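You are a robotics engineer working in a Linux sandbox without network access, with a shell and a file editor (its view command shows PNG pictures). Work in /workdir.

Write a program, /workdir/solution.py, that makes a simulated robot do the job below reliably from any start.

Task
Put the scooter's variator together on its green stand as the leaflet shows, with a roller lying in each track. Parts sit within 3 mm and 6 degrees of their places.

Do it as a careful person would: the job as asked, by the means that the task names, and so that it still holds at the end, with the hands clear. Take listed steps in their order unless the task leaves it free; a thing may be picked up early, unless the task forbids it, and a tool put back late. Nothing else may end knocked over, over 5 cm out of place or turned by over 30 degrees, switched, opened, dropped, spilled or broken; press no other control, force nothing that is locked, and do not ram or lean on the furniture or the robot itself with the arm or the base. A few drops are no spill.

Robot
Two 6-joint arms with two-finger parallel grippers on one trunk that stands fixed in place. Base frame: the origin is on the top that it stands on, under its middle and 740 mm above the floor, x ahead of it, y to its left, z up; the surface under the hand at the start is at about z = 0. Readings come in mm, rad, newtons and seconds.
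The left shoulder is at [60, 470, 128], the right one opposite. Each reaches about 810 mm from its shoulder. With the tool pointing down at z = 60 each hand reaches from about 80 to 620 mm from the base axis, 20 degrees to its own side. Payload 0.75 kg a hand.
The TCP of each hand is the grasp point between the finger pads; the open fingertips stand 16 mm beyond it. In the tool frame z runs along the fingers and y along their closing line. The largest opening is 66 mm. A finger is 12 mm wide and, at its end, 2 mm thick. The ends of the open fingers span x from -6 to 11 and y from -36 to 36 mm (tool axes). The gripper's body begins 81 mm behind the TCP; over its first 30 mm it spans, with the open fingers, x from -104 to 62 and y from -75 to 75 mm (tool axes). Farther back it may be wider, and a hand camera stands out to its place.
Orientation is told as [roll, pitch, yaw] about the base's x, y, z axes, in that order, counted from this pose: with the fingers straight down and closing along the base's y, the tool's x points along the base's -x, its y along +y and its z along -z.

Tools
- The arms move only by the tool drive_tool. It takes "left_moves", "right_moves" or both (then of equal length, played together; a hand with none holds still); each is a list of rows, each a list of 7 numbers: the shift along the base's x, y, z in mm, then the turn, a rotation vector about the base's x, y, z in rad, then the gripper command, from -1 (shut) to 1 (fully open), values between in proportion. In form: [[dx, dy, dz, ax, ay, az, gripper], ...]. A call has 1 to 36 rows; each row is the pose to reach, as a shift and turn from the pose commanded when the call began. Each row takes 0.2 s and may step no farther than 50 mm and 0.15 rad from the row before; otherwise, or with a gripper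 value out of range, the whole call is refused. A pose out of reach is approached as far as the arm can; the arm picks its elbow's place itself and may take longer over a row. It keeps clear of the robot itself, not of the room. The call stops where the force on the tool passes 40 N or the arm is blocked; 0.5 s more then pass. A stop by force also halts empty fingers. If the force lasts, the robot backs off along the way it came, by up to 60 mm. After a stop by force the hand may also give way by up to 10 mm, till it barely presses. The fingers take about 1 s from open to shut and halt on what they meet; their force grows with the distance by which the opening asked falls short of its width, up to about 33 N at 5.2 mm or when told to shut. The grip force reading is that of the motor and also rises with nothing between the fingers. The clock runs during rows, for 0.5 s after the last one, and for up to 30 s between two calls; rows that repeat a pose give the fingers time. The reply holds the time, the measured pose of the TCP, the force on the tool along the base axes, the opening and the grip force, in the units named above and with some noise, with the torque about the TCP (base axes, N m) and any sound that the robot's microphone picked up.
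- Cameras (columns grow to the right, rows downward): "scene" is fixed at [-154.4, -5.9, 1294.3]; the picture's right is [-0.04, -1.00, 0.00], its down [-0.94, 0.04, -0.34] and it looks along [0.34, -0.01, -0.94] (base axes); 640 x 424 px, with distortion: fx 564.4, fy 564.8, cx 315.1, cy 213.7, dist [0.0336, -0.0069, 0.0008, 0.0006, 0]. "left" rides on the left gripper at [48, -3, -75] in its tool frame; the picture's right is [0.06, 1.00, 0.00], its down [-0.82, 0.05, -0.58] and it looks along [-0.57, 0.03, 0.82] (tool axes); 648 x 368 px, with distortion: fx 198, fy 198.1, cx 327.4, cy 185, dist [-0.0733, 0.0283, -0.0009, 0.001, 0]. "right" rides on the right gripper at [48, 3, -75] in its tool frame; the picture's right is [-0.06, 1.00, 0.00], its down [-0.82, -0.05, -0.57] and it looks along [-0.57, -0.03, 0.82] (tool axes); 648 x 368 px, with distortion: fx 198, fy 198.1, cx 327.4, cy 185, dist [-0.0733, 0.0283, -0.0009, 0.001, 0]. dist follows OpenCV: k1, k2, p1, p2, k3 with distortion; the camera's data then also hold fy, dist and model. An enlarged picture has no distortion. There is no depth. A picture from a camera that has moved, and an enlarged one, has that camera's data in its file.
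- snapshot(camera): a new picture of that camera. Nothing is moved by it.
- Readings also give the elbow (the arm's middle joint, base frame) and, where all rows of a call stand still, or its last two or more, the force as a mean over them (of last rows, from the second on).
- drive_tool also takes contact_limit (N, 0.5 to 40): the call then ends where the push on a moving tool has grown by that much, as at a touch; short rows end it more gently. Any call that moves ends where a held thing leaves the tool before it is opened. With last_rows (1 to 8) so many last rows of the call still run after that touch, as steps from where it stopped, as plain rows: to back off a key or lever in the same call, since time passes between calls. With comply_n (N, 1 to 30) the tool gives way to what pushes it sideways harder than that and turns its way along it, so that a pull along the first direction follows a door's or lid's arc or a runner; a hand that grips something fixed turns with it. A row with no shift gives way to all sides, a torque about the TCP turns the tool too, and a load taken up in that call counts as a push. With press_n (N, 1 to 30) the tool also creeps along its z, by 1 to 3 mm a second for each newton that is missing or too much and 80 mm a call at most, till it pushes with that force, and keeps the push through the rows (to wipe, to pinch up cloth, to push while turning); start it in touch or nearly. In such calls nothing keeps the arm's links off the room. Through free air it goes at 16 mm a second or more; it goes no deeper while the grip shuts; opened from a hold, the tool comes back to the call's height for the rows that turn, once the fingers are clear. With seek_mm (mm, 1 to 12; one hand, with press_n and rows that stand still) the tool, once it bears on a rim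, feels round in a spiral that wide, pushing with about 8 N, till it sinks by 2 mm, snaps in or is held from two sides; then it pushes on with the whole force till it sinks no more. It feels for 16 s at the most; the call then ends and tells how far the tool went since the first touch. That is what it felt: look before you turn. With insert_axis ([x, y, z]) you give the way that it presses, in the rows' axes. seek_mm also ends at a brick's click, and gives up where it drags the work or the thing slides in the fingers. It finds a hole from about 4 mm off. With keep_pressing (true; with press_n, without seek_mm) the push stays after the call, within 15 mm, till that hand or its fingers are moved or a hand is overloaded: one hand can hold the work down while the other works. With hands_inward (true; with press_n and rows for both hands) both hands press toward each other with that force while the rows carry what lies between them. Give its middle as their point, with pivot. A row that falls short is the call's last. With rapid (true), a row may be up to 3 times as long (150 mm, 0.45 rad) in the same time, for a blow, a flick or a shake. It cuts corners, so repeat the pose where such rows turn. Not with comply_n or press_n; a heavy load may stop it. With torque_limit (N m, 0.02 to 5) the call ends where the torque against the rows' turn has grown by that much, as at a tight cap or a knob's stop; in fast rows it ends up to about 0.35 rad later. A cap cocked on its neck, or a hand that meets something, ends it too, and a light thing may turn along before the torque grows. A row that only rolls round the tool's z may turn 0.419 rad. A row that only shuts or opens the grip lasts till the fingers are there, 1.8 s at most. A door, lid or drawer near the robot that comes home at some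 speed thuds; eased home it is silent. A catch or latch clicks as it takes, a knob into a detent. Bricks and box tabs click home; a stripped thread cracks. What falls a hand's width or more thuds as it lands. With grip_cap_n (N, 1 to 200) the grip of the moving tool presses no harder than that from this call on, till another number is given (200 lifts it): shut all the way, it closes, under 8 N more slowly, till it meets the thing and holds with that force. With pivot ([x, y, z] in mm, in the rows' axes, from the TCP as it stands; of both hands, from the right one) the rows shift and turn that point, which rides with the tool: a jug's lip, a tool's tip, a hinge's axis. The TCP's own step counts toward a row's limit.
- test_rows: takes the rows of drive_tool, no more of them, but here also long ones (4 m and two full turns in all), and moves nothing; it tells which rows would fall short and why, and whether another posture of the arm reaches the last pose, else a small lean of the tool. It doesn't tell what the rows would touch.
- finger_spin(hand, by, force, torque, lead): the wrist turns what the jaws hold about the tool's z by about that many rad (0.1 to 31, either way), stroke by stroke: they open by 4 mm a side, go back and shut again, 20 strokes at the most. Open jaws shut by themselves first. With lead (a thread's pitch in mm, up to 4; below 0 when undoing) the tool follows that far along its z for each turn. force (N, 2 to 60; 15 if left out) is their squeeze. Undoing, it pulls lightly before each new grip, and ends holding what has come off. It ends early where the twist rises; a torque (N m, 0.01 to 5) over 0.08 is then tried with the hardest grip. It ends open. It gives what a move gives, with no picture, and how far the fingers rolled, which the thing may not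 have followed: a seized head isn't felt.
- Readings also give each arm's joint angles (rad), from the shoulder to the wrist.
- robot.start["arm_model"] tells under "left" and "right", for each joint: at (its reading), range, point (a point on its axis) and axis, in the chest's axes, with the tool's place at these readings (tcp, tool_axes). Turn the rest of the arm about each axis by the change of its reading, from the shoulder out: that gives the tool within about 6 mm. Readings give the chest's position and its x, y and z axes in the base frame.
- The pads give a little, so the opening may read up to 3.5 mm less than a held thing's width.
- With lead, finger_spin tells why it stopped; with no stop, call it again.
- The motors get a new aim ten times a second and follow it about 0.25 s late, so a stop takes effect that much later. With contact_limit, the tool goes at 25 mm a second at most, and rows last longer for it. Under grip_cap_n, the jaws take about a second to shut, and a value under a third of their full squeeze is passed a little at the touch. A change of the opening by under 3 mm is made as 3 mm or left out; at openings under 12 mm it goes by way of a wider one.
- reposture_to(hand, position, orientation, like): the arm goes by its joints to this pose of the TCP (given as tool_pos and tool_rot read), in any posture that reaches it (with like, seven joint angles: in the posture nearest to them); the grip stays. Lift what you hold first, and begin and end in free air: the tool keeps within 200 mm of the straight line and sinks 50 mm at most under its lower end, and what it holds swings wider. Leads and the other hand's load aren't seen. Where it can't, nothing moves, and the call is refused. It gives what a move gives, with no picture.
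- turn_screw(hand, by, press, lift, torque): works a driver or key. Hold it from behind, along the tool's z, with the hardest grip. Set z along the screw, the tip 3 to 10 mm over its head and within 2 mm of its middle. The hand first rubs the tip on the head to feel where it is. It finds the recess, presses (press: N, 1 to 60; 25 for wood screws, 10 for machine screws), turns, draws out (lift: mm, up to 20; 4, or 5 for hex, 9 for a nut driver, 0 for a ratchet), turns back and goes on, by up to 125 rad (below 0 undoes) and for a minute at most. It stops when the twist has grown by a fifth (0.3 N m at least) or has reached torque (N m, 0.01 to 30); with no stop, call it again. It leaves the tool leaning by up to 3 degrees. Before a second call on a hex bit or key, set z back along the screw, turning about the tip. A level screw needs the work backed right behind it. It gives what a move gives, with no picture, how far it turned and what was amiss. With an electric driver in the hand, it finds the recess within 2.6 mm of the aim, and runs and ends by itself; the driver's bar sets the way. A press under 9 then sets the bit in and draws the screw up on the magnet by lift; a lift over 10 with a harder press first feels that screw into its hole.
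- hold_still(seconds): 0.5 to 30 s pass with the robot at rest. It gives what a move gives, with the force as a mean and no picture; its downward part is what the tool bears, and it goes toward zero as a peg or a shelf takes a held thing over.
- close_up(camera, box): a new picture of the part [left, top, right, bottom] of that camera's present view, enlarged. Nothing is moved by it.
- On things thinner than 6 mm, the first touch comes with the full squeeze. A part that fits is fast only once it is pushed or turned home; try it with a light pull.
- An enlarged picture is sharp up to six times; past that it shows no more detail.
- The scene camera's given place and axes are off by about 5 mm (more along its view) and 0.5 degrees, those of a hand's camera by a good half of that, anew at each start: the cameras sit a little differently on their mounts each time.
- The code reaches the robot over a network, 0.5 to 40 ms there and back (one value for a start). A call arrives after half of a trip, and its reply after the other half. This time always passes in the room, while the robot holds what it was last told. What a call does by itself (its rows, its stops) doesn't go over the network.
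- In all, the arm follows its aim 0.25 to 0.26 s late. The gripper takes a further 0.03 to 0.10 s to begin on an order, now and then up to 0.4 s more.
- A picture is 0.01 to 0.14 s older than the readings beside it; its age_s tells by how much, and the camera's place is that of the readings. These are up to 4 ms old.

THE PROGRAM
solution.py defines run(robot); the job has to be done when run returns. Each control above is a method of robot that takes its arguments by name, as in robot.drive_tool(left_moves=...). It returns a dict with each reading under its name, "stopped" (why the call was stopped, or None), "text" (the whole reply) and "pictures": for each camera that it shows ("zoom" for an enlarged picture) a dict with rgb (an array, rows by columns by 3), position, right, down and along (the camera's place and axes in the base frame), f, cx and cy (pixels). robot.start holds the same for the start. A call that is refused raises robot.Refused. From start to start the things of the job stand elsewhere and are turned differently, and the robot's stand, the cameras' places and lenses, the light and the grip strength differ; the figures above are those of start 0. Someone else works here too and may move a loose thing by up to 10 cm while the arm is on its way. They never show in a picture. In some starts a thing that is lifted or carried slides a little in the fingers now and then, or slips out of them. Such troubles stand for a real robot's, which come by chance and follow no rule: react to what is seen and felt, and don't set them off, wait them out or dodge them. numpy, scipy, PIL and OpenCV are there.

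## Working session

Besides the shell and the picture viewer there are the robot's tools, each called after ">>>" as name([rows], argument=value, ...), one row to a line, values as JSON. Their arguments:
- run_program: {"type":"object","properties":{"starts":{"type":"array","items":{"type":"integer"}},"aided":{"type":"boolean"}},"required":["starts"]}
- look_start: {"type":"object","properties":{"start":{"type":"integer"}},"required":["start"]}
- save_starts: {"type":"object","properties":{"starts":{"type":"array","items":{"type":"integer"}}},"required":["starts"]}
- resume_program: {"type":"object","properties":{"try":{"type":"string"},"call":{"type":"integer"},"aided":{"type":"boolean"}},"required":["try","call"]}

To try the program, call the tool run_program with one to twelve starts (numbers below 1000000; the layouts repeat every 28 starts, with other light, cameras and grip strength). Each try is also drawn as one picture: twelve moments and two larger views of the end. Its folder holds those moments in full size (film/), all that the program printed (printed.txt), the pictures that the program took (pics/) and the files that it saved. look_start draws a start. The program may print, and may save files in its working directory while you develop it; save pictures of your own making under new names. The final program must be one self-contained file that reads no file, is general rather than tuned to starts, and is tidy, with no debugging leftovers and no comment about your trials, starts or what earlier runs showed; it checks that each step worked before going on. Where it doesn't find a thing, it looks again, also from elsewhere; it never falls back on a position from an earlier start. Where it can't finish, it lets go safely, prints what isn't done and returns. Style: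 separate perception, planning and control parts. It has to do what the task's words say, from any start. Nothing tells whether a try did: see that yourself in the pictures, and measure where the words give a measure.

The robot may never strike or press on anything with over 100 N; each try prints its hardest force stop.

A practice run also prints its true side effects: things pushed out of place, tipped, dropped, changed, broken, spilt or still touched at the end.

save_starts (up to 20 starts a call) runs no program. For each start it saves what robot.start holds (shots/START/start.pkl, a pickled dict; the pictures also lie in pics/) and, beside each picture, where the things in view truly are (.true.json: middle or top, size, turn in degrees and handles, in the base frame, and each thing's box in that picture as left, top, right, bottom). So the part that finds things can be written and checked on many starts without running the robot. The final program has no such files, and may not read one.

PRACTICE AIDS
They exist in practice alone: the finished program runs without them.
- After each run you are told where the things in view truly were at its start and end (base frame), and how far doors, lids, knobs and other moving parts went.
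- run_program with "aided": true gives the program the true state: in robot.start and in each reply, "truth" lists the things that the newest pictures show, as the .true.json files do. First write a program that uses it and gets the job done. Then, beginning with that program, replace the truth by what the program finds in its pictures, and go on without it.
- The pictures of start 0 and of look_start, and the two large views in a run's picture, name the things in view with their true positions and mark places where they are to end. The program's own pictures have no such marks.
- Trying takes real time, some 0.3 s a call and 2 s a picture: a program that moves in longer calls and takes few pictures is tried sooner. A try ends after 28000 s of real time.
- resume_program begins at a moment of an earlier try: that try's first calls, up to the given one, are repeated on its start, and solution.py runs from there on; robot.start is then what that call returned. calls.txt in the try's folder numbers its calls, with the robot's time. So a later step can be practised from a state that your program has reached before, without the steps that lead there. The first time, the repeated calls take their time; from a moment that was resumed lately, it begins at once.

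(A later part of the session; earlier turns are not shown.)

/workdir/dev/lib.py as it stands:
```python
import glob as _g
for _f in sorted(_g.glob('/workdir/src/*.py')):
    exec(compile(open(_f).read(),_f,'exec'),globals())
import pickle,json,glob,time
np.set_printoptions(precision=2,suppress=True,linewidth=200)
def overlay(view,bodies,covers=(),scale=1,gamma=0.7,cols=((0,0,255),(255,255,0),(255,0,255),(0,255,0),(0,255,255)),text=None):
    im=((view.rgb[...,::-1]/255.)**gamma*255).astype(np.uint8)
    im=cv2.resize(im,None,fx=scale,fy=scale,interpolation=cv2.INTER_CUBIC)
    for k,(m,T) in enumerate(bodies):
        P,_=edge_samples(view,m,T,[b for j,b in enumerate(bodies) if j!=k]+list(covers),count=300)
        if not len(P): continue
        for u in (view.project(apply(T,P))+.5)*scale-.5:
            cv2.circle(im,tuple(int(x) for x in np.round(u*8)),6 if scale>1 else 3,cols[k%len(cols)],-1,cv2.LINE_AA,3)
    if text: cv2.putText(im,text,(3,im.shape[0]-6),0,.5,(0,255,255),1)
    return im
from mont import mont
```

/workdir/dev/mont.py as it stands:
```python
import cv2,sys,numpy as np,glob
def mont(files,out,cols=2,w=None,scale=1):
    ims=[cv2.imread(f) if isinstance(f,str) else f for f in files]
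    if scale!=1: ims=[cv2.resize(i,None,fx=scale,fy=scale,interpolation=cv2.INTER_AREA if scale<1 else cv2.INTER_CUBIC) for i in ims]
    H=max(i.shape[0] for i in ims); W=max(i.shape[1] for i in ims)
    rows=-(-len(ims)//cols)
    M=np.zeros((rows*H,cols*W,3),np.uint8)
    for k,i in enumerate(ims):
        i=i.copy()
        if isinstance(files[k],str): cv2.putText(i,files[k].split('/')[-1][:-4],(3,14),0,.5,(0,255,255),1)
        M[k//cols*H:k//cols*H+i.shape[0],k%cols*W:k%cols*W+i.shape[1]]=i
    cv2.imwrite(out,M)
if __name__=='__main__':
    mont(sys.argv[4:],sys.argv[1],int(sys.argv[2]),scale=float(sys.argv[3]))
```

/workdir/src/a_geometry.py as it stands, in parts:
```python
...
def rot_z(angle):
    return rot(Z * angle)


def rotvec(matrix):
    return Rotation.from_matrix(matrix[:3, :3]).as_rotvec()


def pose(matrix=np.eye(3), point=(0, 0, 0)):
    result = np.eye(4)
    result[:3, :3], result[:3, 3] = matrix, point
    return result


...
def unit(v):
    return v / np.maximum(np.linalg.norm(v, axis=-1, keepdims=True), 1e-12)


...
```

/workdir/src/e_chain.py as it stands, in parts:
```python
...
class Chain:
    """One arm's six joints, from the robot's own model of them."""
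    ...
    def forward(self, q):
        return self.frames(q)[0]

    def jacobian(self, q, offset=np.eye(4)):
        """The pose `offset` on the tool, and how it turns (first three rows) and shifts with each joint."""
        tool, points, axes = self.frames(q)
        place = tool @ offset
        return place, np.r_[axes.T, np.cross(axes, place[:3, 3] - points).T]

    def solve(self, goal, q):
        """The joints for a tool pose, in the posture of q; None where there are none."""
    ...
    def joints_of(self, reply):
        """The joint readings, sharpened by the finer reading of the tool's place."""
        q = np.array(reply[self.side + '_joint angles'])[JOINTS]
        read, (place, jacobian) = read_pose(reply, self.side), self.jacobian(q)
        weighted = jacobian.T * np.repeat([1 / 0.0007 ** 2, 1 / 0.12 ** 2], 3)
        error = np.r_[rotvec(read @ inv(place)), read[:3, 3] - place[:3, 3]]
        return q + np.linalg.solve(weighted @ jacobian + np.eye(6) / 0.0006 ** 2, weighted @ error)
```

```bash
cd /workdir; cat > /tmp/b.py <<'E'
import sys; sys.path.insert(0,'/workdir/dev')
from lib import *
np.set_printoptions(precision=1,suppress=True,linewidth=200)
for st in (1,2,3):
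    start,log=pickle.load(open(f'/workdir/runs/008_start{st}/log.pkl','rb'))
    ch=Chain(start,'right')
    Qc=np.array([l[1][-1] for l in log]); Q=np.array([l[2] for l in log]); tag=np.array([l[0] for l in log])
    E=(Qc-Q)*1000; dq=np.r_[np.zeros((1,6)),np.diff(Qc,axis=0)*1000]
    if st==1:
        for k in list(range(0,22))+list(range(len(log)-69,len(log))): print(tag[k][:4],dq[k].round().astype(int),E[k])
    for j in range(6):
        out=[]
        for lo,hi in ((-9999,-100),(-100,-45),(-45,-25),(25,45),(45,100),(100,9999)):
            k=(dq[:,j]>lo)&(dq[:,j]<hi)&((tag=='mid')|(tag=='big'))
            out.append('%5.1f±%.1f'%(E[k,j].mean(),E[k,j].std()) if k.sum()>1 else '   -   ')
        print(st,'j',j+1,*out)
E
OMP_NUM_THREADS=1 python3 /tmp/b.py 2>&1 | sed 's/  */ /g'
```

```text
sync [0 0 0 0 0 0] [ 3.1 -27.6 1.1 0.6 -1.5 5.7]
big [ -459 -71 164 -1 -93 -2311] [ -6.4 -25.1 -1. 2.1 -0.6 -13.4]
mid [-19 -23 -12 -36 -17 -53] [ -6.7 -25.6 -12.4 -1. -6. -5.7]
mid [ 0 49 29 70 32 113] [-4.6 -3.7 -1.1 5.5 1. 4.3]
mid [-18 10 -5 -4 -31 -16] [-5.7 -4.7 -6.1 2. -5.1 -6.9]
mid [ 57 -16 -22 -4 -4 -91] [ 2.6 -21.1 -21.3 1.3 3.3 -10. ]
hold [0 0 0 0 0 0] [ 2.3 -21.1 -17.8 1.6 2.4 -4.7]
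mid [-34 -68 -2 -4 83 81] [ -1.8 -26.4 -17.5 -2.6 1.6 13. ]
mid [-11 29 4 16 -80 -14] [ -8. -5.1 -13.7 6. -5.7 -3.8]
mid [ 49 5 16 -6 41 -67] [ 8.4 -3. -2. -1.4 4. -4.6]
big [ 297 397 -490 -32 76 959] [ 5.7 -6.3 -21. -2.3 0.7 11.5]
mid [ 13 -24 25 36 -26 -17] [ 5.1 -31.9 -2. 4.2 -0.7 -2.2]
mid [-35 37 -52 -88 60 47] [ -3.5 -3.7 -25.1 -3.6 7.5 4.3]
mid [ 2 11 62 75 -49 -56] [-1.5 -4.5 -6. 5.7 3.6 -7.4]
mid [ 69 -35 -22 -41 51 40] [ 3.7 -33.5 -19. -2.4 2.7 7.8]
hold [0 0 0 0 0 0] [ 4.3 -33.7 -15.3 -2.4 -0.6 7.3]
mid [-12 -31 8 52 -52 11] [ -6.6 -35.4 -7.6 5.8 -4.4 3. ]
mid [-58 67 15 -24 -19 25] [-1.2 -9.7 1. -2.6 0.3 8.2]
mid [ 45 -14 -24 -44 47 -90] [ 3.5 -25.7 -21.4 -0.8 8.9 -6.5]
big [ -21 -431 587 34 -190 454] [ -5.2 -24.6 0.9 0.1 -3.4 11.6]
mid [ 60 39 36 13 47 -58] [ 5.9 -5.9 3.1 0.8 -1.3 -6.9]
mid [-45 -50 -27 -42 -62 -1] [ -9. -26.9 -15.5 1.4 -5.3 -7.9]
mid [ 71 25 32 -49 103 -96] [ 7.3 -2.7 -2. -4.8 7.6 -4.9]
big [ 346 533 -605 39 12 2315] [ 6.7 -7. -21.3 -1.2 3.3 11. ]
stai [ 1 3 -2 1 1 1] [ 8.2 -4.8 -23.5 -0.4 4.5 10.5]
stai [ 1 3 -2 1 1 1] [ 7.6 -4.8 -22.9 0.2 5.2 10.5]
stai [ 1 3 -2 1 1 1] [ 6.4 -2.4 -25.2 1.3 6.3 8.6]
stai [ 1 3 -2 1 1 1] [ 6. -3.9 -23.1 2.1 6.1 8.1]
stai [ 1 3 -2 1 1 1] [ 7.2 -8.5 -15.8 1. -0.1 9.6]
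stai [ 1 3 -2 1 1 1] [ 8.5 -6.5 -17.1 1.8 0.4 11.1]
stai [ 1 3 -2 1 1 1] [ 7.6 -5.8 -17.8 2.2 1.3 11. ]
stai [ 1 3 -2 1 1 1] [ 6.9 -3.7 -20. 3.5 2.3 11.2]
stai [ 1 3 -2 1 1 1] [ 6.7 -2.8 -20.9 4.1 3.4 10. ]
stai [ 1 3 -2 1 1 1] [ 5.6 -2.2 -22.9 5. 5.1 9.5]
stai [ 1 3 -2 1 1 1] [ 6.5 -7.8 -15.1 3.4 -0.9 1.1]
stai [ 1 3 -2 1 1 1] [ 6.1 -6.9 -16.5 3.6 -0.7 0.7]
stai [ 1 3 -2 1 1 1] [ 4.9 -5.2 -18.5 4.2 0.3 -0.6]
stai [ 1 3 -2 1 1 1] [ 4.3 -3.1 -20.6 5.2 1.6 -1.2]
stai [ 1 3 -2 1 1 1] [ 4.2 -4.8 -22.3 5.6 4.8 -1.5]
stai [ 1 3 -2 1 1 1] [ 4. -5.3 -21. 6.7 5.7 -0.5]
stai [ 1 3 -2 1 1 1] [ 3.8 -9.3 -13.8 5.3 -2.2 0.1]
stai [ 1 3 -2 1 1 1] [ 3. -7.2 -15.6 6.2 -1.3 -0.6]
stai [ 1 3 -2 1 1 1] [ 2.8 -6.4 -16.5 7.1 -0.6 -1. ]
stai [ 1 3 -2 1 1 1] [ 2.5 -5.5 -18.1 7.9 1. -1.4]
stai [-1 -3 2 -1 -1 -1] [ 1.1 -8.3 -15.5 7.1 0.2 -2.8]
stai [-1 -3 2 -1 -1 -1] [ -0.6 -10.8 -12.8 6.4 -0.8 -5. ]
stai [-1 -3 2 -1 -1 -1] [ -2.2 -13.8 -9.2 5.6 -2.3 -6.6]
stai [-1 -3 2 -1 -1 -1] [ -3.6 -15.9 -7.2 4.5 -5. -7.5]
stai [-1 -3 2 -1 -1 -1] [ -5.1 -18.3 -4.7 3.7 -6.1 -9. ]
stai [-1 -3 2 -1 -1 -1] [ -6.6 -20.7 -2.1 3.5 -6.7 -10. ]
stai [-1 -3 2 -1 -1 -1] [ -6.9 -23.2 0.5 2. -8.1 -10.9]
stai [-1 -3 2 -1 -1 -1] [ -6.7 -25.8 -5.5 0.9 5.3 -8.6]
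stai [-1 -3 2 -1 -1 -1] [ -4.5 -28.3 -2.9 0. 0.8 -5.6]
stai [-1 -3 2 -1 -1 -1] [ -4.6 -30.6 -0.4 -0.8 -0.4 -4.9]
stai [-1 -3 2 -1 -1 -1] [ -3.4 -29.7 0.6 -1.5 -0.6 -5. ]
stai [-1 -3 2 -1 -1 -1] [ -4.9 -32. 2.8 -2.3 -1.8 -6.5]
stai [-1 -3 2 -1 -1 -1] [ -5.2 -29.1 -2.1 -2.5 1.5 -5. ]
stai [-1 -3 2 -1 -1 -1] [ -4.7 -29.8 -1.9 -3.3 2.4 -4.4]
stai [-1 -3 2 -1 -1 -1] [ -4.3 -28.5 -2. -4.1 1.7 -4.6]
stai [-1 -3 2 -1 -1 -1] [ -2.8 -31.4 0.7 -5.1 0.2 -3.7]
stai [-1 -3 2 -1 -1 -1] [ -3.8 -28.8 -4.1 0.5 3.7 -5.4]
stai [-1 -3 2 -1 -1 -1] [ -5.4 -28.7 -4.7 -0.3 3.6 -6.9]
stai [-1 -3 2 -1 -1 -1] [ -5.9 -30.6 -2.5 -1.5 1.5 -6.8]
stai [-1 -3 2 -1 -1 -1] [ -4.7 -27. -2.9 -1.8 0.5 -6.1]
stai [ 1 3 -2 1 1 1] [ -3. -24.4 -5.5 -0.6 1.4 -4.6]
stai [ 1 3 -2 1 1 1] [ -1.5 -21.8 -8.2 0.2 2.3 -3. ]
stai [ 1 3 -2 1 1 1] [ 0.2 -19.3 -10.5 1.1 3.3 -1.5]
stai [ 1 3 -2 1 1 1] [ 2. -16.6 -13.1 0.8 3.8 0.3]
stai [ 1 3 -2 1 1 1] [ 3.2 -14.2 -15.2 1.9 3. 1.6]
stai [ 1 3 -2 1 1 1] [ 4.6 -11.6 -17.5 2.7 4. 3.1]
stai [ 1 3 -2 1 1 1] [ 6.1 -9.6 -18.9 3.5 4.5 4.6]
stai [ 1 3 -2 1 1 1] [ 5.4 -6.9 -21.1 3.9 6. 4. ]
stai [ 1 3 -2 1 1 1] [ 6.3 -8.4 -15.2 3.1 -3.1 5.4]
stai [ 1 3 -2 1 1 1] [ 5.7 -7.7 -16.4 3.9 -1.8 4.8]
stai [ 1 3 -2 1 1 1] [ 5.2 -8. -16.3 4.6 -0.6 4.3]
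stai [ 1 3 -2 1 1 1] [ 5.2 -8.4 -15.6 5.5 0.2 3.5]
stai [ 1 3 -2 1 1 1] [ 3.7 -6.9 -16.9 6.3 0.9 2.5]
stai [ 1 3 -2 1 1 1] [ 3.6 -4.9 -19.4 6.2 1.9 2.9]
stai [ 1 3 -2 1 1 1] [ 2.8 -3.2 -21.3 6.9 2.8 2.2]
stai [ 1 3 -2 1 1 1] [ 2.7 -9.6 -12. 6.3 -3.6 2. ]
stai [ 1 3 -2 1 1 1] [ 2.1 -9.1 -12.9 7.1 -2.6 1.5]
stai [ 1 3 -2 1 1 1] [ 1.7 -7.7 -13.8 8. -1.6 1.6]
stai [ 1 3 -2 1 1 1] [ 0.8 -5.8 -15.9 8.7 1.5 0.9]
stai [ 1 3 -2 1 1 1] [ 1.9 -4. -18.7 -0.7 2.5 2.5]
sync [-104 -288 231 -16 36 -104] [ -1.1 -26.5 4.1 -6.2 -3.2 -3.4]
mid [ 40 -40 40 -40 40 -40] [ 4.2 -24.7 0.3 -3.2 4.2 -8.6]
mid [ 40 40 -40 40 40 -40] [ 4.7 -4.4 -19.7 2.8 2.2 -7.8]
mid [-40 40 -40 40 40 -40] [ -4.3 -2.3 -21.1 3.6 3.9 -2.2]
mid [ 40 -40 -40 -40 -40 -40] [ 6.1 -22.7 -20.4 -2.9 -1.5 -8. ]
mid [-40 -40 40 40 -40 -40] [ -7.3 -26.4 4.7 5. -4.6 -6.3]
mid [-40 -40 40 -40 -40 -40] [ -8.8 -22.8 1.3 1. -5.3 -12.5]
1 j 1 -5.7±3.2 -4.8±2.7 -5.3±2.3 5.8±2.2 5.7±2.4 5.8±1.6
1 j 2 -20.7±4.5 -22.1±5.3 -25.7±5.7 -3.7±1.9 -3.4±2.8 -3.6±2.5
1 j 3 -24.6±3.7 -22.7±1.9 -21.2±3.5 -0.3±2.5 -2.4±3.0 -1.1±2.9
1 j 4 -3.8±1.1 -4.3±1.8 -1.7±1.9 3.4±2.7 5.7±1.4 6.6±1.2
1 j 5 -1.8±1.5 -2.5±2.9 -2.5±3.4 3.4±2.3 4.0±2.8 5.4±2.4
1 j 6 -7.0±3.2 -6.4±2.1 -6.7±2.5 6.0±1.3 7.5±2.8 9.3±2.3
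2 j 1 -5.1±2.1 -3.9±2.8 -6.2±1.8 4.7±1.8 2.7±1.7 3.9±1.8
2 j 2 -26.2±4.7 -30.0±8.3 -27.4±7.1 -4.1±3.7 -6.1±3.8 -4.9±3.5
2 j 3 -22.0±7.3 -16.7±5.1 -20.1±2.5 -4.6±5.2 -1.3±4.0 -1.4±3.8
2 j 4 -3.0±1.3 -2.6±1.9 -3.0±1.9 2.6±2.2 4.1±2.0 - 
2 j 5 -3.3±3.5 -2.0±4.9 -2.1±3.0 1.6±2.7 5.0±3.0 7.8±5.6
2 j 6 -8.4±2.3 -7.1±2.8 -6.6±3.0 5.8±2.3 5.1±2.9 5.6±1.8
3 j 1 -6.5±2.2 -4.6±2.6 -6.5±1.7 4.8±1.7 5.7±2.8 4.6±2.7
3 j 2 -18.3±3.3 -22.7±6.9 -27.2±6.9 -4.3±4.1 -3.7±3.0 -4.3±2.8
3 j 3 -23.7±6.2 -18.2±4.7 -18.8±3.7 -0.3±1.6 -4.3±4.3 -3.0±1.6
3 j 4 - -3.1±1.7 -2.5±1.9 3.0±2.1 3.8±2.0 - 
3 j 5 -1.3±2.2 -4.0±3.8 -1.7±2.5 2.6±3.4 3.3±4.2 4.6±3.0
3 j 6 -6.4±3.1 -5.8±3.3 -7.0±2.4 5.0±2.6 6.5±1.9 8.1±3.1
```

```bash
cd /workdir; cat > /tmp/b.py <<'E'
import sys; sys.path.insert(0,'/workdir/dev')
from lib import *
np.set_printoptions(precision=1,suppress=True,linewidth=200)
for st in (2,):
    start,log=pickle.load(open(f'/workdir/runs/008_start{st}/log.pkl','rb'))
    ch=Chain(start,'right')
    Qc=np.array([l[1][-1] for l in log]); Q=np.array([l[2] for l in log]); tag=np.array([l[0] for l in log])
    k0=len(log)-68
    a=unit(np.array([260,340,0.])); B=np.array([a,np.cross(Z,a),Z])
    for k in range(k0,k0+61):
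        T,C=ch.forward(Q[k]),ch.forward(Qc[k])
        print(((Q[k]-Q[k-1])*1000),'e',(Qc[k]-Q[k])*1000,'dp',B@(C[:3,3]-T[:3,3]),'dw',B@rotvec(C@inv(T))*1000,'F',B@log[k][3]['right_force'])
E
OMP_NUM_THREADS=1 python3 /tmp/b.py 2>&1 | sed 's/  */ /g'
```

```text
[-129.4 -396.8 687.8 -14.2 -338.8 2027.2] e [ -7. -27.5 -4.4 0.9 0.1 3.3] dp [ 0.4 -2.8 13.1] dw [ 0.9 -31.8 -10.4] F [10.6 0.4 1.7]
[-0.1 -0.1 0.1 0. 0.1 4.9] e [ -5.4 -24.9 -7. 1.6 1. -0.2] dp [ 0.9 -2. 12.7] dw [ 1.7 -30.9 -5.5] F [ 6.5 -0.1 -0.6]
[ 0.3 -0.2 -0.2 -0.2 1.4 1.3] e [ -4.2 -22.2 -9.3 2.6 0.6 0. ] dp [ 1.6 -1.3 12.3] dw [ 2.7 -30.9 -4.6] F [ 2.2 0.2 -1.3]
[-0.1 0. -0.3 0.1 -0. 0.4] e [ -2.5 -19.7 -11.6 3.3 1.7 1.2] dp [ 2. -0.4 11.8] dw [ 3.4 -29.6 -4.2] F [ 1.5 0. -0.9]
[-0. -0.1 -0.1 0. 0.1 2. ] e [ -1. -17.1 -14. 4.1 2.6 0.7] dp [ 2.5 0.4 11.4] dw [ 4.2 -28.5 -2.4] F [-3. 0.7 -2.1]
[ 0.2 -0. -0.7 3.3 2.1 3.3] e [ 0.3 -14.6 -15.8 1.6 1.5 -1.1] dp [ 3.3 0.4 10.9] dw [ 1.8 -28.9 1.1] F [-6.3 0.1 -3.4]
[-0.1 -0. -0.6 1.4 1.4 -0.1] e [ 1.8 -12.1 -17.7 1. 1.1 0.5] dp [ 3.9 1. 10.3] dw [ 1.2 -28.6 1.1] F [-6.8 0.3 -3.2]
[-0.1 0.4 -1.2 0.8 0.2 -0.1] e [ 3.4 -10. -19. 1. 1.9 2.1] dp [4.1 1.7 9.8] dw [ 1.1 -27.1 1.1] F [-7.9 -0.6 -3.6]
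[-0. -0.1 -2.2 -0.4 0.1 0. ] e [ 4.9 -7.3 -19.3 2.2 2.8 3.6] dp [4. 2.6 8.8] dw [ 2.3 -23.8 1. ] F [-10.2 -1.4 -1.3]
[ 1.5 4.4 -8.8 -0.3 7.3 2.7] e [ 4.9 -9.2 -13. 3.3 -3.5 2.4] dp [3.7 2.8 7.8] dw [ 3.4 -25.7 1.9] F [-10.2 -0.4 -3. ]
[ 1.4 0.9 -1. -0. 0.6 0.9] e [ 5. -7.5 -14.6 4.1 -3.1 3. ] dp [4. 3. 7.5] dw [ 4.2 -25.1 1.3] F [-9.5 -0.9 -2.1]
[ 4.3 3.5 -6.3 0.1 2.4 3.5] e [ 2.2 -8.6 -10.8 4.8 -4.5 1. ] dp [3.3 2. 6.8] dw [ 5.1 -23.7 0.4] F [-9.9 -1.8 -1.7]
[ 0.2 3.7 -2.4 0.1 -0.5 0.1] e [ 3.6 -9.7 -10.8 5.5 -2.9 2.4] dp [3. 2.7 7.4] dw [ 5.8 -23.4 0.2] F [-10. -1.9 -2.6]
[ 2.3 -0.1 0.1 0.2 0. 2.1] e [ 2.7 -7.2 -13.4 6.2 -2. 1.8] dp [3.5 2.5 7. ] dw [ 6.4 -22.5 -0. ] F [-7.8 -1.6 -2.3]
[ 4. 3.8 -1.9 0.1 0.1 3.4] e [ 0.2 -8.5 -14. 6.9 -1.1 -0.1] dp [3.5 1.5 7.8] dw [ 7.3 -23.4 -0.8] F [-10.5 -0.8 -1.6]
[ 0.5 -0.1 0.2 -0.8 -1.6 1.4] e [ 1.3 -5.8 -16.7 8.4 1.5 -0. ] dp [3.7 2.3 7.4] dw [ 8.8 -20.9 -0. ] F [-9.7 -0.2 -2. ]
[ -0.1 7.3 -10. 10.8 6.2 -0.3] e [ 2.9 -10.7 -9.3 -1.6 -3.7 1.8] dp [2.7 1. 7.3] dw [ -1.1 -23.6 1.2] F [-9.7 -1.1 -2.8]
[ 0.4 1.6 -1. 0.2 0.1 0.1] e [ 4. -9.7 -10.8 -0.9 -2.8 3.2] dp [3. 1.6 7.3] dw [ -0.5 -23.3 0.9] F [-8.2 -0.8 -1.2]
[ 4.5 1.9 0.3 0.4 -0.6 3.2] e [ 1. -9.1 -13.6 -0.5 -1.2 1.5] dp [3.4 0.4 7.9] dw [ 0. -23.9 -0.5] F [-8.2 -0.6 -1.9]
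[ 0.5 1.6 -1.6 0.2 0.3 2.2] e [ 2. -8.2 -14.5 0. -0.5 0.8] dp [3.5 1. 7.8] dw [ 0.6 -23.2 1.2] F [-6.9 -1.3 -2.5]
[ 0.1 -0. -0.2 0. 0. 0. ] e [ 3.4 -5.7 -16.8 0.8 0.5 2.3] dp [3.9 1.8 7.3] dw [ 1.3 -21.9 1. ] F [-6. -0.3 -0.3]
[-0.2 -0. 0.3 -0.1 0.1 -0.1] e [ 2.1 -8.1 -14.6 0.1 -0.6 0.9] dp [3.5 1. 7.8] dw [ 0.7 -23.3 1.2] F [-10.1 -1.1 -2.8]
[-0. 0. -0.3 -0. -0. -0. ] e [ 0.6 -10.7 -11.8 -0.7 -1.6 -0.6] dp [3. 0.2 8. ] dw [ -0.1 -24. 1.4] F [-4.6 0.3 -1.4]
[0. 0. 0. 0. 0. 0.] e [ -0.9 -13.2 -9.3 -1.5 -2.6 -2.1] dp [ 2.5 -0.6 8.4] dw [ -0.8 -25.1 1.5] F [-0.8 0.3 -1.1]
[ 0. 0.3 -1. 0. 1.3 0. ] e [ -2.4 -15.9 -5.8 -2.3 -4.8 -3.6] dp [ 2.1 -1.5 8.6] dw [ -1.5 -26.7 1.5] F [-3.6 -0.1 -1.1]
[-0.1 0.1 -0.1 -0.1 -0.1 -0.1] e [ -3.8 -18.5 -3.2 -3.1 -5.8 -5.1] dp [ 1.6 -2.2 8.9] dw [ -2.2 -27.6 1.7] F [ 0.7 1.5 -0.2]
[ 0. 0. -0. -0. 0. -2.] e [ -5.3 -21. -0.7 -3.8 -6.8 -4.6] dp [ 1.1 -3. 9.3] dw [ -3. -28.6 -0.2] F [3.5 0.9 0.5]
[-1.7 0.6 -0.3 -0.1 -0.4 -1.3] e [ -5.1 -24.1 2.2 -4.6 -7.3 -4.8] dp [ 0.5 -3.1 9.8] dw [ -3.8 -29.5 0.4] F [0. 0.1 0.4]
[-0.1 -0.5 3.6 -1.9 -4.8 0. ] e [ -6.4 -26.1 1. -3.5 -3.6 -6.3] dp [-0.1 -3.5 11. ] dw [ -2.7 -28.8 0.4] F [10.1 0.6 1.6]
[-4.9 -0.2 2.1 0.1 -0.6 -5.6] e [ -3. -28.5 1.5 -4.4 -4. -2.3] dp [-0.2 -2.2 11.9] dw [ -3.7 -31.1 -0. ] F [10.1 0.4 2.1]
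[-0.1 -0.3 0.6 -0. -0.2 -0. ] e [ -4.4 -30.7 3.4 -5.2 -4.8 -3.7] dp [-0.5 -2.9 12.3] dw [ -4.5 -32.2 0.1] F [9. 0.4 1.7]
[-2.8 -0.5 2.1 -0.1 0.6 -1.8] e [ -3.1 -32.7 3.8 -5.9 -6.4 -3.5] dp [-0.4 -2.5 13. ] dw [ -5.2 -35.4 1.2] F [12. 0.1 1.7]
[-0.4 -3.7 6.6 -6.7 -5.7 0.3] e [ -4.3 -31.5 -0.3 0. -1.7 -5.3] dp [-0.3 -1.8 13.7] dw [ 0.6 -33.4 1. ] F [11.4 0.6 1.2]
[ 0.4 -2.3 1.3 -1.6 -0.9 0.3] e [ -6.1 -31.6 0.9 0.8 -1.8 -7. ] dp [-0.6 -2.5 13.4] dw [ 1.4 -32.5 0.8] F [11.2 -0.7 0.9]
[-0.6 -4.1 3.2 -0. 0.9 -0.3] e [ -7. -30.1 0.2 0.1 -3.7 -8.3] dp [ 0. -3. 12.9] dw [ 0.6 -33.6 1.2] F [12.2 0.2 -0.1]
[-2.2 -0.3 1.2 -0.1 0.2 -1.3] e [ -6.3 -32.2 1.5 -0.7 -4.9 -8.5] dp [-0.1 -2.8 13.4] dw [ -0.1 -35.7 2.4] F [10.6 1.2 0.8]
[-1.4 -1.3 1.5 0.2 -0.5 -1.8] e [ -6.4 -33.4 2.5 -1.7 -5.4 -8.3] dp [-0.3 -3.1 13.6] dw [ -1.2 -36.3 2.2] F [9.2 1.3 0.5]
[-2.6 -2.1 0. 0.1 0.8 -1.7] e [ -5.3 -33.9 5. -2.6 -7.2 -8.1] dp [-0.6 -2.8 13.1] dw [ -2.2 -36.1 3.2] F [11.6 0.2 0.6]
[-2.8 -0.9 1.3 -0.1 0.1 -3.5] e [ -4. -35.4 6.2 -3.3 -8.3 -6.1] dp [-0.7 -2.4 13.4] dw [ -3. -37.6 2.6] F [10.7 1. -0.3]
[ 0.1 -3.3 0.9 -0.1 -0. -0.8] e [ -5.6 -34.6 7.8 -4. -9.3 -6.9] dp [-1. -3.2 12.5] dw [ -3.7 -36.1 1.8] F [10.6 0.3 0.1]
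[-1.7 -3.8 5.3 -0.7 -0.4 -1.8] e [ -5.5 -33.3 5. -4.1 -9.9 -6.5] dp [-0.1 -3.1 12.8] dw [ -3.8 -38.2 1.7] F [10.9 1.2 1.4]
[-0.1 -0.7 1.4 0.5 -3.4 -0.1] e [ -3.8 -30.1 1.1 -3.7 -5.4 -5. ] dp [ 0.1 -2.4 12.6] dw [ -3.5 -34.5 1.7] F [9.8 0.6 0.6]
[-0.1 -0.1 0.1 -0. 0.1 -0. ] e [ -2.2 -27.5 -1.5 -2.9 -4.5 -3.4] dp [ 0.6 -1.5 12.2] dw [ -2.7 -33.6 1.6] F [ 9.3 -0. 0.6]
[-0.1 -0.1 0.1 -0. 0.1 -0. ] e [ -0.7 -25. -4.2 -2.1 -3.6 -1.9] dp [ 1.1 -0.7 11.9] dw [ -1.9 -32.7 1.6] F [ 6.3 -0.1 -0.5]
[ 0.2 -0.1 -0.1 -0.1 -1.6 0.1] e [ 0.6 -22.3 -6.6 -1.2 -1. -0.5] dp [ 1.3 0. 11.5] dw [ -1. -29.9 1.3] F [6.2 0.1 1.3]
[0. 0. 0. 0. 0. 0.] e [ 2.1 -19.8 -9.1 -0.4 0. 1. ] dp [ 1.8 0.9 11.2] dw [ -0.2 -28.9 1.2] F [ 3.6 -1.2 0. ]
[-0. -0.1 -0.1 0. 0.1 0. ] e [ 3.6 -17.2 -11.5 0.4 0.9 2.5] dp [ 2.2 1.7 10.8] dw [ 0.5 -27.8 1.1] F [ 0.2 -0.5 -0.8]
[-0.1 -0.1 -0.1 0.1 0.1 0.4] e [ 5.3 -14.6 -13.9 1.1 1.8 3.6] dp [ 2.7 2.5 10.3] dw [ 1.2 -26.7 1.5] F [-3.1 -1.4 -1.6]
[ 3.3 -0.1 0.2 -0.2 0.1 3.7] e [ 3.4 -12. -16.6 2.1 2.7 1.4] dp [ 3.3 1.9 10. ] dw [ 2.3 -25.8 1.7] F [-3.9 -0.6 -1.7]
[ 0.8 -0.2 -0. 0. 0.1 1.5] e [ 4.1 -9.3 -19.1 2.9 3.6 1.4] dp [3.7 2.4 9.6] dw [ 3.1 -24.7 2.3] F [-6.8 -0.5 -1.8]
[ 3.2 2.6 -10.9 0.6 10.2 3.9] e [ 2.4 -9.4 -10.7 3.1 -5.6 -1. ] dp [3.5 1.7 7.1] dw [ 3.4 -25.7 2.9] F [-10.1 -1.7 -2. ]
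[ 0.4 3.8 -2.9 -0.2 1.3 0.6] e [ 3.6 -10.7 -10.3 4.1 -5.9 -0.1] dp [3.4 2.4 7.6] dw [ 4.4 -26.8 3. ] F [-9.4 -1.7 -2.9]
[ 2.1 -0. 0. -0.1 0. 2.6] e [ 3. -8.2 -12.8 4.9 -4.9 -1.2] dp [3.9 2.3 7.2] dw [ 5.3 -25.8 3.4] F [-9.9 -1.2 -2.1]
[ 0.4 2.6 -0.6 1.3 -1.4 -0.4] e [ 4.1 -8.3 -14.7 4.5 -2.5 0.7] dp [3.9 2.7 7.9] dw [ 4.8 -25.4 2.7] F [-9.6 -1.1 -2.4]
[ 0.6 1.4 -1.2 2.1 -3. 0.1] e [ 5.1 -7.3 -16. 3.2 1.5 2.1] dp [3.4 2.9 7.8] dw [ 3.4 -21.7 2.5] F [-8. -1.2 -1.7]
[ 1.8 0.4 -0. 0.7 -0.5 1.9] e [ 4.8 -5.1 -18.4 3.2 3. 1.7] dp [3.8 2.8 7.6] dw [ 3.6 -20.5 2.6] F [-7.6 -1.1 -0.8]
[ 3. 4.1 -2.3 -0.2 0.9 3.6] e [ 3.2 -6.7 -18.7 4.2 3.1 -0.4] dp [3.8 2.3 8.4] dw [ 4.7 -22.2 3. ] F [-10.2 -0.4 -2.8]
[ 0.3 2. -2.4 0.1 0.4 0.1] e [ 4.4 -6.3 -18.8 4.9 3.7 1. ] dp [3.7 3. 8.2] dw [ 5.3 -21.2 2.7] F [-9.5 -1.4 -2.7]
[ 2.8 1.5 -1.6 0.2 0.1 0.9] e [ 3.1 -5.2 -19.6 5.5 4.6 1.6] dp [3.8 2.5 8. ] dw [ 5.9 -20.1 0.7] F [-9.8 -0.9 -2.1]
[ 2.5 2.9 -2.4 0. -0. 4.2] e [ 2.1 -5.7 -19.7 6.3 5.7 -1.1] dp [3.6 2.3 8.2] dw [ 6.8 -19.6 2.3] F [-9.8 -1. -3.1]
[ 0.7 8.9 -13.5 6.9 12.2 -0.2] e [ 3. -12. -8.7 0.2 -5.5 0.6] dp [3. 1.4 7.7] dw [ 0.9 -26.3 2.3] F [-10.6 -0.1 -2.1]
```

```bash
cd /workdir; cat > solution.py <<'E'
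import sys; sys.path.insert(0,'/workdir/dev')
from lib import *
f=np.array([5.5,10,10,4,3.5,6.5]); one=np.ones(6)
P={'A':[-f-15,f,f,0*f],'B':[-f-30,f,f,0*f],'C':[-f-30,f-15,f,f,0*f],
'D':[f+20,-f-16,f+12,-f-8,f+5,-f-3,f+1,-f,0*f],
'E':[f+12,f+12,-f-8,-f-8,f+4,f+4,-f-1,-f-1,0*f],
'F':[-f-15,-f-15,f,0*f],'G':[-f-30,f-24,f-18,f-12,f-6,f,f,0*f],'H':[-f-15,-f-15,f+8,0*f],'I':[-f-15,-f-15,f,f,f,f,0*f]}
def run(robot):
    t0=time.time(); side='right'
    ch=Chain(robot.start,side); rng=np.random.default_rng(int(abs(robot.start['left_tool_pos'][0]*10)))
    q=ch.joints_of(robot.start); log=[]
    T=pose(DOWN,[320,-150,170])
    robot.drive_tool(left_moves=[[0,30*k,0,0,0,0,1] for k in range(1,6)])
    robot.reposture_to(hand=side,position=T[:3,3].tolist(),orientation=[0,0,0])
    q0=qc=ch.solve(T,q)
    for name,prim in P.items():
      for mask in (np.array([1,.7,.7,1,1,1]),np.array([0,0,0,1,1,1])):
        base=qc.copy()
        for i in range(13):
            t=np.where(mask>0,q0+rng.uniform(-.008,.008,6),base)
            T0=ch.forward(qc); rows=[]
            for d in prim:
                d=np.sign(d)*np.where(np.abs(d)>f,f+(np.abs(d)-f)*mask,np.abs(d))
                T=ch.forward(t+d*(mask>0)*[1,1,-1,1,1,1]/1000); rows.append([*(T[:3,3]-T0[:3,3]),*rotvec(T@inv(T0)),1.])
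            r=robot.drive_tool(right_moves=rows); qc=t
            log.append((name,int(mask[0]),t,ch.joints_of(r)))
    pickle.dump(log,open('log.pkl','wb')); print(time.time()-t0)
E
```

```text
(no output)
```

>>> run_program(starts=[0,2,3], aided=true)

```text
start 0: the program ran to its end; ended at 409 s after 236 calls; force stops 0; side effects: none; picture: runs/009_start0/film.png
truly, at the start (base frame, mm): pulley boss middle [300.0, -215.0, 28.0], turned -115.0 degrees; roller weight middle [125.0, -47.0, 9.0], turned -105.0 degrees; roller weight middle [213.0, -59.0, 18.0], turned 28.0 degrees; roller weight middle [228.0, 179.0, 18.0], turned -172.0 degrees; roller weight middle [268.0, 127.0, 18.0], turned 58.0 degrees; roller weight middle [210.0, -126.0, 18.0], turned 79.0 degrees; roller weight middle [331.0, 175.0, 18.0], turned -84.0 degrees; slide piece middle [363.0, 54.0, 17.0], turned -132.0 degrees; slide piece middle [498.0, 144.0, 8.0], turned 158.0 degrees; slide piece middle [460.0, 137.0, 17.0], turned -14.0 degrees; ramp plate middle [310.0, -295.0, 23.0], turned -90.0 degrees; thrust collar middle [453.0, -13.0, 13.0], turned -127.0 degrees; variator pulley middle [325.0, -80.0, 47.0], turned -90.0 degrees; variator job board middle [340.0, -80.0, 15.0], turned -90.0 degrees; leaflet middle [619.0, -114.0, 133.0], turned -92.0 degrees
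truly, at the end (base frame, mm): pulley boss middle [300.0, -215.0, 28.0], turned -115.0 degrees; roller weight middle [125.0, -47.0, 9.0], turned -105.0 degrees; roller weight middle [213.0, -59.0, 18.0], turned 28.0 degrees; roller weight middle [228.0, 179.0, 18.0], turned -172.0 degrees; roller weight middle [268.0, 127.0, 18.0], turned 58.0 degrees; roller weight middle [210.0, -126.0, 18.0], turned 79.0 degrees; roller weight middle [331.0, 175.0, 18.0], turned -84.0 degrees; slide piece middle [363.0, 54.0, 17.0], turned -132.0 degrees; slide piece middle [498.0, 144.0, 8.0], turned 158.0 degrees; slide piece middle [460.0, 137.0, 17.0], turned -14.0 degrees; ramp plate middle [310.0, -295.0, 23.0], turned -90.0 degrees; thrust collar middle [453.0, -13.0, 13.0], turned -127.0 degrees; variator pulley middle [325.0, -80.0, 47.0], turned -90.0 degrees; variator job board middle [340.0, -80.0, 15.0], turned -90.0 degrees; leaflet middle [619.0, -114.0, 133.0], turned -92.0 degrees; yellow cloth middle [304.0, -577.0, 20.0], its own corners [[372.0, -480.0, 1.0], [299.0, -541.0, 1.0], [166.0, -579.0, 1.0], [406.0, -653.0, 1.0]], 32% lying open
574.7283375263214

start 2: the program ran to its end; ended at 407 s after 236 calls; force stops 0; side effects: none; picture: runs/009_start2/film.png
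truly, at the start (base frame, mm): pulley boss middle [247.0, -225.0, 28.0], turned 72.0 degrees; roller weight middle [71.0, 18.0, 9.0], turned 20.0 degrees; roller weight middle [105.0, -125.0, 9.0], turned 68.0 degrees; roller weight middle [225.0, 183.0, 18.0], turned -136.0 degrees; roller weight middle [106.0, 147.0, 9.0], turned 124.0 degrees; roller weight middle [84.0, -68.0, 9.0], turned 67.0 degrees; roller weight middle [188.0, 205.0, 18.0], turned 95.0 degrees; slide piece middle [293.0, 40.0, 17.0], turned 75.0 degrees; slide piece middle [319.0, 135.0, 17.0], turned 61.0 degrees; slide piece middle [413.0, 98.0, 17.0], turned 121.0 degrees; ramp plate middle [260.0, -295.0, 23.0], turned -90.0 degrees; thrust collar middle [385.0, 39.0, 13.0], turned -3.0 degrees; variator pulley middle [275.0, -80.0, 47.0], turned -90.0 degrees; variator job board middle [290.0, -80.0, 15.0], turned -90.0 degrees; leaflet middle [566.0, -54.0, 133.0], turned -91.0 degrees
truly, at the end (base frame, mm): pulley boss middle [247.0, -225.0, 28.0], turned 72.0 degrees; roller weight middle [71.0, 18.0, 9.0], turned 20.0 degrees; roller weight middle [105.0, -125.0, 9.0], turned 68.0 degrees; roller weight middle [225.0, 183.0, 18.0], turned -136.0 degrees; roller weight middle [106.0, 147.0, 9.0], turned 124.0 degrees; roller weight middle [84.0, -68.0, 9.0], turned 67.0 degrees; roller weight middle [188.0, 205.0, 18.0], turned 95.0 degrees; slide piece middle [293.0, 40.0, 17.0], turned 75.0 degrees; slide piece middle [319.0, 135.0, 17.0], turned 61.0 degrees; slide piece middle [413.0, 98.0, 17.0], turned 121.0 degrees; ramp plate middle [260.0, -295.0, 23.0], turned -90.0 degrees; thrust collar middle [385.0, 39.0, 13.0], turned -3.0 degrees; variator pulley middle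 [275.0, -80.0, 47.0], turned -90.0 degrees; variator job board middle [290.0, -80.0, 15.0], turned -90.0 degrees; leaflet middle [566.0, -54.0, 133.0], turned -91.0 degrees; yellow cloth middle [254.0, -577.0, 20.0], its own corners [[322.0, -480.0, 1.0], [249.0, -541.0, 1.0], [116.0, -579.0, 1.0], [356.0, -653.0, 1.0]], 32% lying open
598.4173531532288

start 3: the program ran to its end; ended at 410 s after 236 calls; force stops 0; side effects: none; picture: runs/009_start3/film.png
truly, at the start (base frame, mm): pulley boss middle [149.0, -111.0, 19.0], turned -71.0 degrees; roller weight middle [282.0, -313.0, 18.0], turned 131.0 degrees; roller weight middle [190.0, -1.0, 9.0], turned -121.0 degrees; roller weight middle [284.0, 82.0, 18.0], turned -153.0 degrees; roller weight middle [226.0, -121.0, 18.0], turned -137.0 degrees; roller weight middle [223.0, -228.0, 18.0], turned 148.0 degrees; roller weight middle [207.0, 85.0, 18.0], turned -60.0 degrees; slide piece middle [440.0, -68.0, 17.0], turned -167.0 degrees; slide piece middle [455.0, 84.0, 17.0], turned 25.0 degrees; slide piece middle [362.0, 99.0, 17.0], turned 42.0 degrees; ramp plate middle [310.0, -395.0, 23.0], turned -90.0 degrees; thrust collar middle [445.0, -103.0, 13.0], turned -6.0 degrees; variator pulley middle [325.0, -180.0, 47.0], turned -90.0 degrees; variator job board middle [340.0, -180.0, 15.0], turned -90.0 degrees; leaflet middle [619.0, -142.0, 133.0], turned -88.0 degrees
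truly, at the end (base frame, mm): pulley boss middle [149.0, -111.0, 19.0], turned -71.0 degrees; roller weight middle [282.0, -313.0, 18.0], turned 131.0 degrees; roller weight middle [190.0, -1.0, 9.0], turned -121.0 degrees; roller weight middle [284.0, 82.0, 18.0], turned -153.0 degrees; roller weight middle [226.0, -121.0, 18.0], turned -137.0 degrees; roller weight middle [223.0, -228.0, 18.0], turned 148.0 degrees; roller weight middle [207.0, 85.0, 18.0], turned -60.0 degrees; slide piece middle [440.0, -68.0, 17.0], turned -167.0 degrees; slide piece middle [455.0, 84.0, 17.0], turned 25.0 degrees; slide piece middle [362.0, 99.0, 17.0], turned 42.0 degrees; ramp plate middle [310.0, -395.0, 23.0], turned -90.0 degrees; thrust collar middle [445.0, -103.0, 13.0], turned -6.0 degrees; variator pulley middle [325.0, -180.0, 47.0], turned -90.0 degrees; variator job board middle [340.0, -180.0, 15.0], turned -90.0 degrees; leaflet middle [619.0, -142.0, 133.0], turned -88.0 degrees
586.4703800678253
```

```bash
cd /workdir; cat > /tmp/b.py <<'E'
import sys; sys.path.insert(0,'/workdir/dev')
from lib import *
np.set_printoptions(precision=1,suppress=True,linewidth=200)
L={st:pickle.load(open(f'/workdir/runs/009_start{st}/log.pkl','rb')) for st in (0,2,3)}
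ch=Chain(pickle.load(open('shots/0/start.pkl','rb')),'right')
a=unit(np.array([260,320,0.])); B=np.array([a,np.cross(Z,a),Z])
for m in (1,0):
  for name in 'ABCDEFGHI':
    out=[];pos=[];mean=[]
    for st,log in L.items():
        E=np.array([l[2]-l[3] for l in log if l[0]==name and l[1]==m])[1:]
        J=ch.jacobian(log[0][2])[1]
        out.append(E.var(0,ddof=1)); pos.append((E@(B@J[3:]).T).var(0,ddof=1)); mean.append(E.mean(0)*1000)
    print(m,name,np.sqrt(np.mean(out,0))*1000,'mm',np.sqrt(np.mean(pos,0)).round(2).tolist(),'mean',*mean)
E
OMP_NUM_THREADS=1 python3 /tmp/b.py 2>&1 | sed 's/  */ /g'
```

```text
1 A [2.4 3. 3.9 1.8 2.8 3.5] mm [0.88, 0.8, 0.99] mean [ 0.3 -15.3 -10.6 0.5 -0.8 -0.2] [ -0.9 -16.4 -8.9 -0.8 -0.9 -0.8] [ 0.5 -15.9 -9.8 -0.6 -0.4 0.1]
1 B [2.1 3. 4.4 2.2 3.1 2.6] mm [0.88, 0.74, 0.76] mean [ -2.1 -14.4 -9.1 -0.5 -2.4 -0.8] [ -4.5 -13.6 -9.4 -0.5 -0.7 -3.5] [ -0.4 -13. -11.6 -1.3 0.7 -1.3]
1 C [1.9 2.3 3.3 1.7 2.9 3.1] mm [0.66, 0.57, 0.6] mean [ -0.8 -13.9 -8.8 -0.9 -2.3 0.5] [ -2.2 -14.3 -9.4 -1. -1.3 -1. ] [ 0.1 -15.2 -7.3 -1. -2.1 1.2]
1 D [1. 2.4 3.1 1.3 2.5 2. ] mm [0.76, 0.51, 0.85] mean [ -0.4 -19.3 -8.4 0.5 -1.4 0.1] [ -0.1 -18.1 -10.8 0.9 0.9 0.5] [ -1.6 -17.5 -9.7 1.3 0.1 -0.8]
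1 E [1.8 1.8 3. 1.8 3.1 2.6] mm [0.59, 0.83, 0.87] mean [ 0.7 -17.2 -10. 0.2 0.8 1.9] [ 0.6 -15.6 -11.7 1. 2.2 1.5] [ -1.9 -16. -11.1 2. 0.6 -0.1]
1 F [1.8 2.2 2.9 2. 2.6 3.4] mm [0.57, 0.59, 0.69] mean [ 3.1 -10.7 -13.5 1. 0.5 4.1] [ 0.7 -10.9 -12.8 1.4 -1. 1.9] [ 2.6 -10. -12.3 1.2 -0.6 3. ]
1 G [1.4 1.7 2.2 1.5 2.3 2. ] mm [0.62, 0.51, 0.31] mean [ 0.9 -15.1 -9.7 -1.1 -1.2 1.4] [ -2.5 -14.6 -8.6 0.1 -3.3 -2. ] [ 0.8 -12.8 -10.6 -1.9 -0.7 0. ]
1 H [1.9 2.2 3.5 1.7 3.5 3.2] mm [0.71, 0.71, 0.83] mean [ -1.7 -14.9 -8.8 -1.7 -3. 0. ] [ -4.5 -14.8 -8.4 -0.5 -3.3 -2.6] [ -1.7 -12.1 -11.8 -1.7 -1.4 -1.2]
1 I [1.4 1.8 2.5 1.4 2.1 3.5] mm [0.69, 0.57, 0.53] mean [ -1. -15.8 -7.5 -2.2 -3.2 0.1] [ -2.5 -14.4 -8.6 0.1 -2.1 -1.6] [ -1.2 -14.6 -10.7 -1.5 1. -0.4]
0 A [0.2 0.6 1.3 1.7 2.5 2.5] mm [0.6, 0.37, 0.4] mean [ -0.6 -16.8 -10.1 -0.1 -0.5 1.7] [ -1.5 -18.6 -7.7 -0.4 0.3 -1.4] [ -2.9 -16.8 -8.7 -1.4 -1. -1.4]
0 B [0.4 0.8 0.9 1.8 2.8 2.7] mm [0.49, 0.4, 0.17] mean [ -1.7 -17.1 -8.7 -1.2 0.2 2. ] [ -3. -9.6 -10.1 -0.4 -1.6 -1.7] [ -0.4 -15.4 -6.9 -0. -0.9 -0.5]
0 C [0.6 0.4 0.6 1.5 2.3 2.6] mm [0.45, 0.41, 0.17] mean [ 0.6 -14.8 -8.1 -1.3 0.2 1.4] [ -1.8 -15.1 -8.3 -0.8 -1.8 -0.7] [ -3. -15.2 -8. -0.8 -0.8 0.1]
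0 D [0.4 0.7 1. 1.3 2.4 1.6] mm [0.51, 0.34, 0.5] mean [ -1.1 -16.1 -9.2 -0. 1.3 0.9] [ -0.4 -16.8 -10.7 0.6 2. 1.1] [ -1.2 -17.3 -7.6 1.3 -0.1 0.6]
0 E [0.4 0.6 1. 1.8 2.7 2.7] mm [0.48, 0.33, 0.39] mean [ -0.2 -17.5 -9.7 1.3 1.7 1.9] [ -0.2 -14.9 -6.8 1.5 -1.8 0.8] [ -0.3 -13.8 -9.4 1.4 0.1 1.1]
0 F [0.5 0.6 0.8 2.2 2.8 2.7] mm [0.57, 0.49, 0.16] mean [ 4.6 -11.7 -11. -0.6 2.1 4.4] [ -1.7 -10.9 -10.1 0.8 -0.9 2.6] [ 1.6 -12.5 -9.4 1.1 2. 2.7]
0 G [0.3 0.3 0.8 1.7 2.8 2.3] mm [0.52, 0.33, 0.22] mean [ 0.5 -13.7 -11.3 -1.3 0.1 -0.3] [ -2.7 -14. -8.7 -0. -1.9 -2. ] [ 0.7 -12. -10.5 -1.7 -0.6 -0.8]
0 H [0.3 0.3 1.2 1.6 2.8 2.4] mm [0.6, 0.34, 0.31] mean [ -1.5 -13.9 -9.5 -3. -1. -0.4] [ -3.7 -14.9 -8. -0.7 -2.1 -1.8] [ -1.1 -14. -10.8 -0.3 -1.4 0.9]
0 I [0.2 0.6 1.4 1.4 2.3 2.4] mm [0.37, 0.32, 0.26] mean [ -0.3 -16.4 -8.8 -2. -1.8 -0.1] [ -1.3 -14.3 -9.5 0.4 -0.7 -1.8] [ -0.9 -12.8 -10. -1.3 -1.2 -0.4]
```

```bash
cd /workdir; cat > solution.py <<'E'
import sys; sys.path.insert(0,'/workdir/dev')
from lib import *
def run(robot):
    t0=time.time(); pics=[]
    def rp(side,R,p):
        rpy=Rotation.from_matrix(R@DOWN).as_euler('xyz')
        try: return robot.reposture_to(hand=side,position=list(map(float,p)),orientation=rpy.tolist())
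        except robot.Refused as e: print('refused',e)
    rp('left',rot_z(-np.pi/2)@rot([0,-.9,0])@DOWN,[260,180,190])
    for k,(R,p) in enumerate(((DOWN,[260,-150,110]),(rot_z(np.pi/2)@DOWN,[260,-150,110]))):
        r=rp('right',R,p); pics.append((r,robot.close_up(camera='left',box=[162,20,486,204])['pictures']['zoom']))
    rp('left',rot_z(-2.3)@rot([0,-.8,0])@DOWN,[200,220,170])
    rp('right',rot_z(1.0)@DOWN,[260,-250,150])
    pics.append((r,robot.close_up(camera='left',box=[84,20,564,292])['pictures']['zoom']))
    rp('left',DOWN,[260,330,250])
    T=pose(DOWN,[200,-100,60]); rp('right',DOWN,[200,-100,120])
    for p in ([71,18,-2],[51,-103,-2],[84,-68,-2],[100,30,-2]):
      for yaw in (0,.8,1.57,2.4,3.1,-.8):
        w=rotvec(rot_z(yaw)); 
        r=robot.test_rows(right_moves=[[0,0,0,0,0,yaw,1],[p[0]-200,p[1]+100,0,0,0,yaw,1],[p[0]-200,p[1]+100,p[2]+13-120,0,0,yaw,1]])
        print(p,yaw,r['text'][:230].replace('\n',' | '))
    print({k:v for k,v in r.items() if k!='text'})
    pickle.dump((robot.start,pics),open('log.pkl','wb')); print(time.time()-t0)
E
```

```text
(no output)
```

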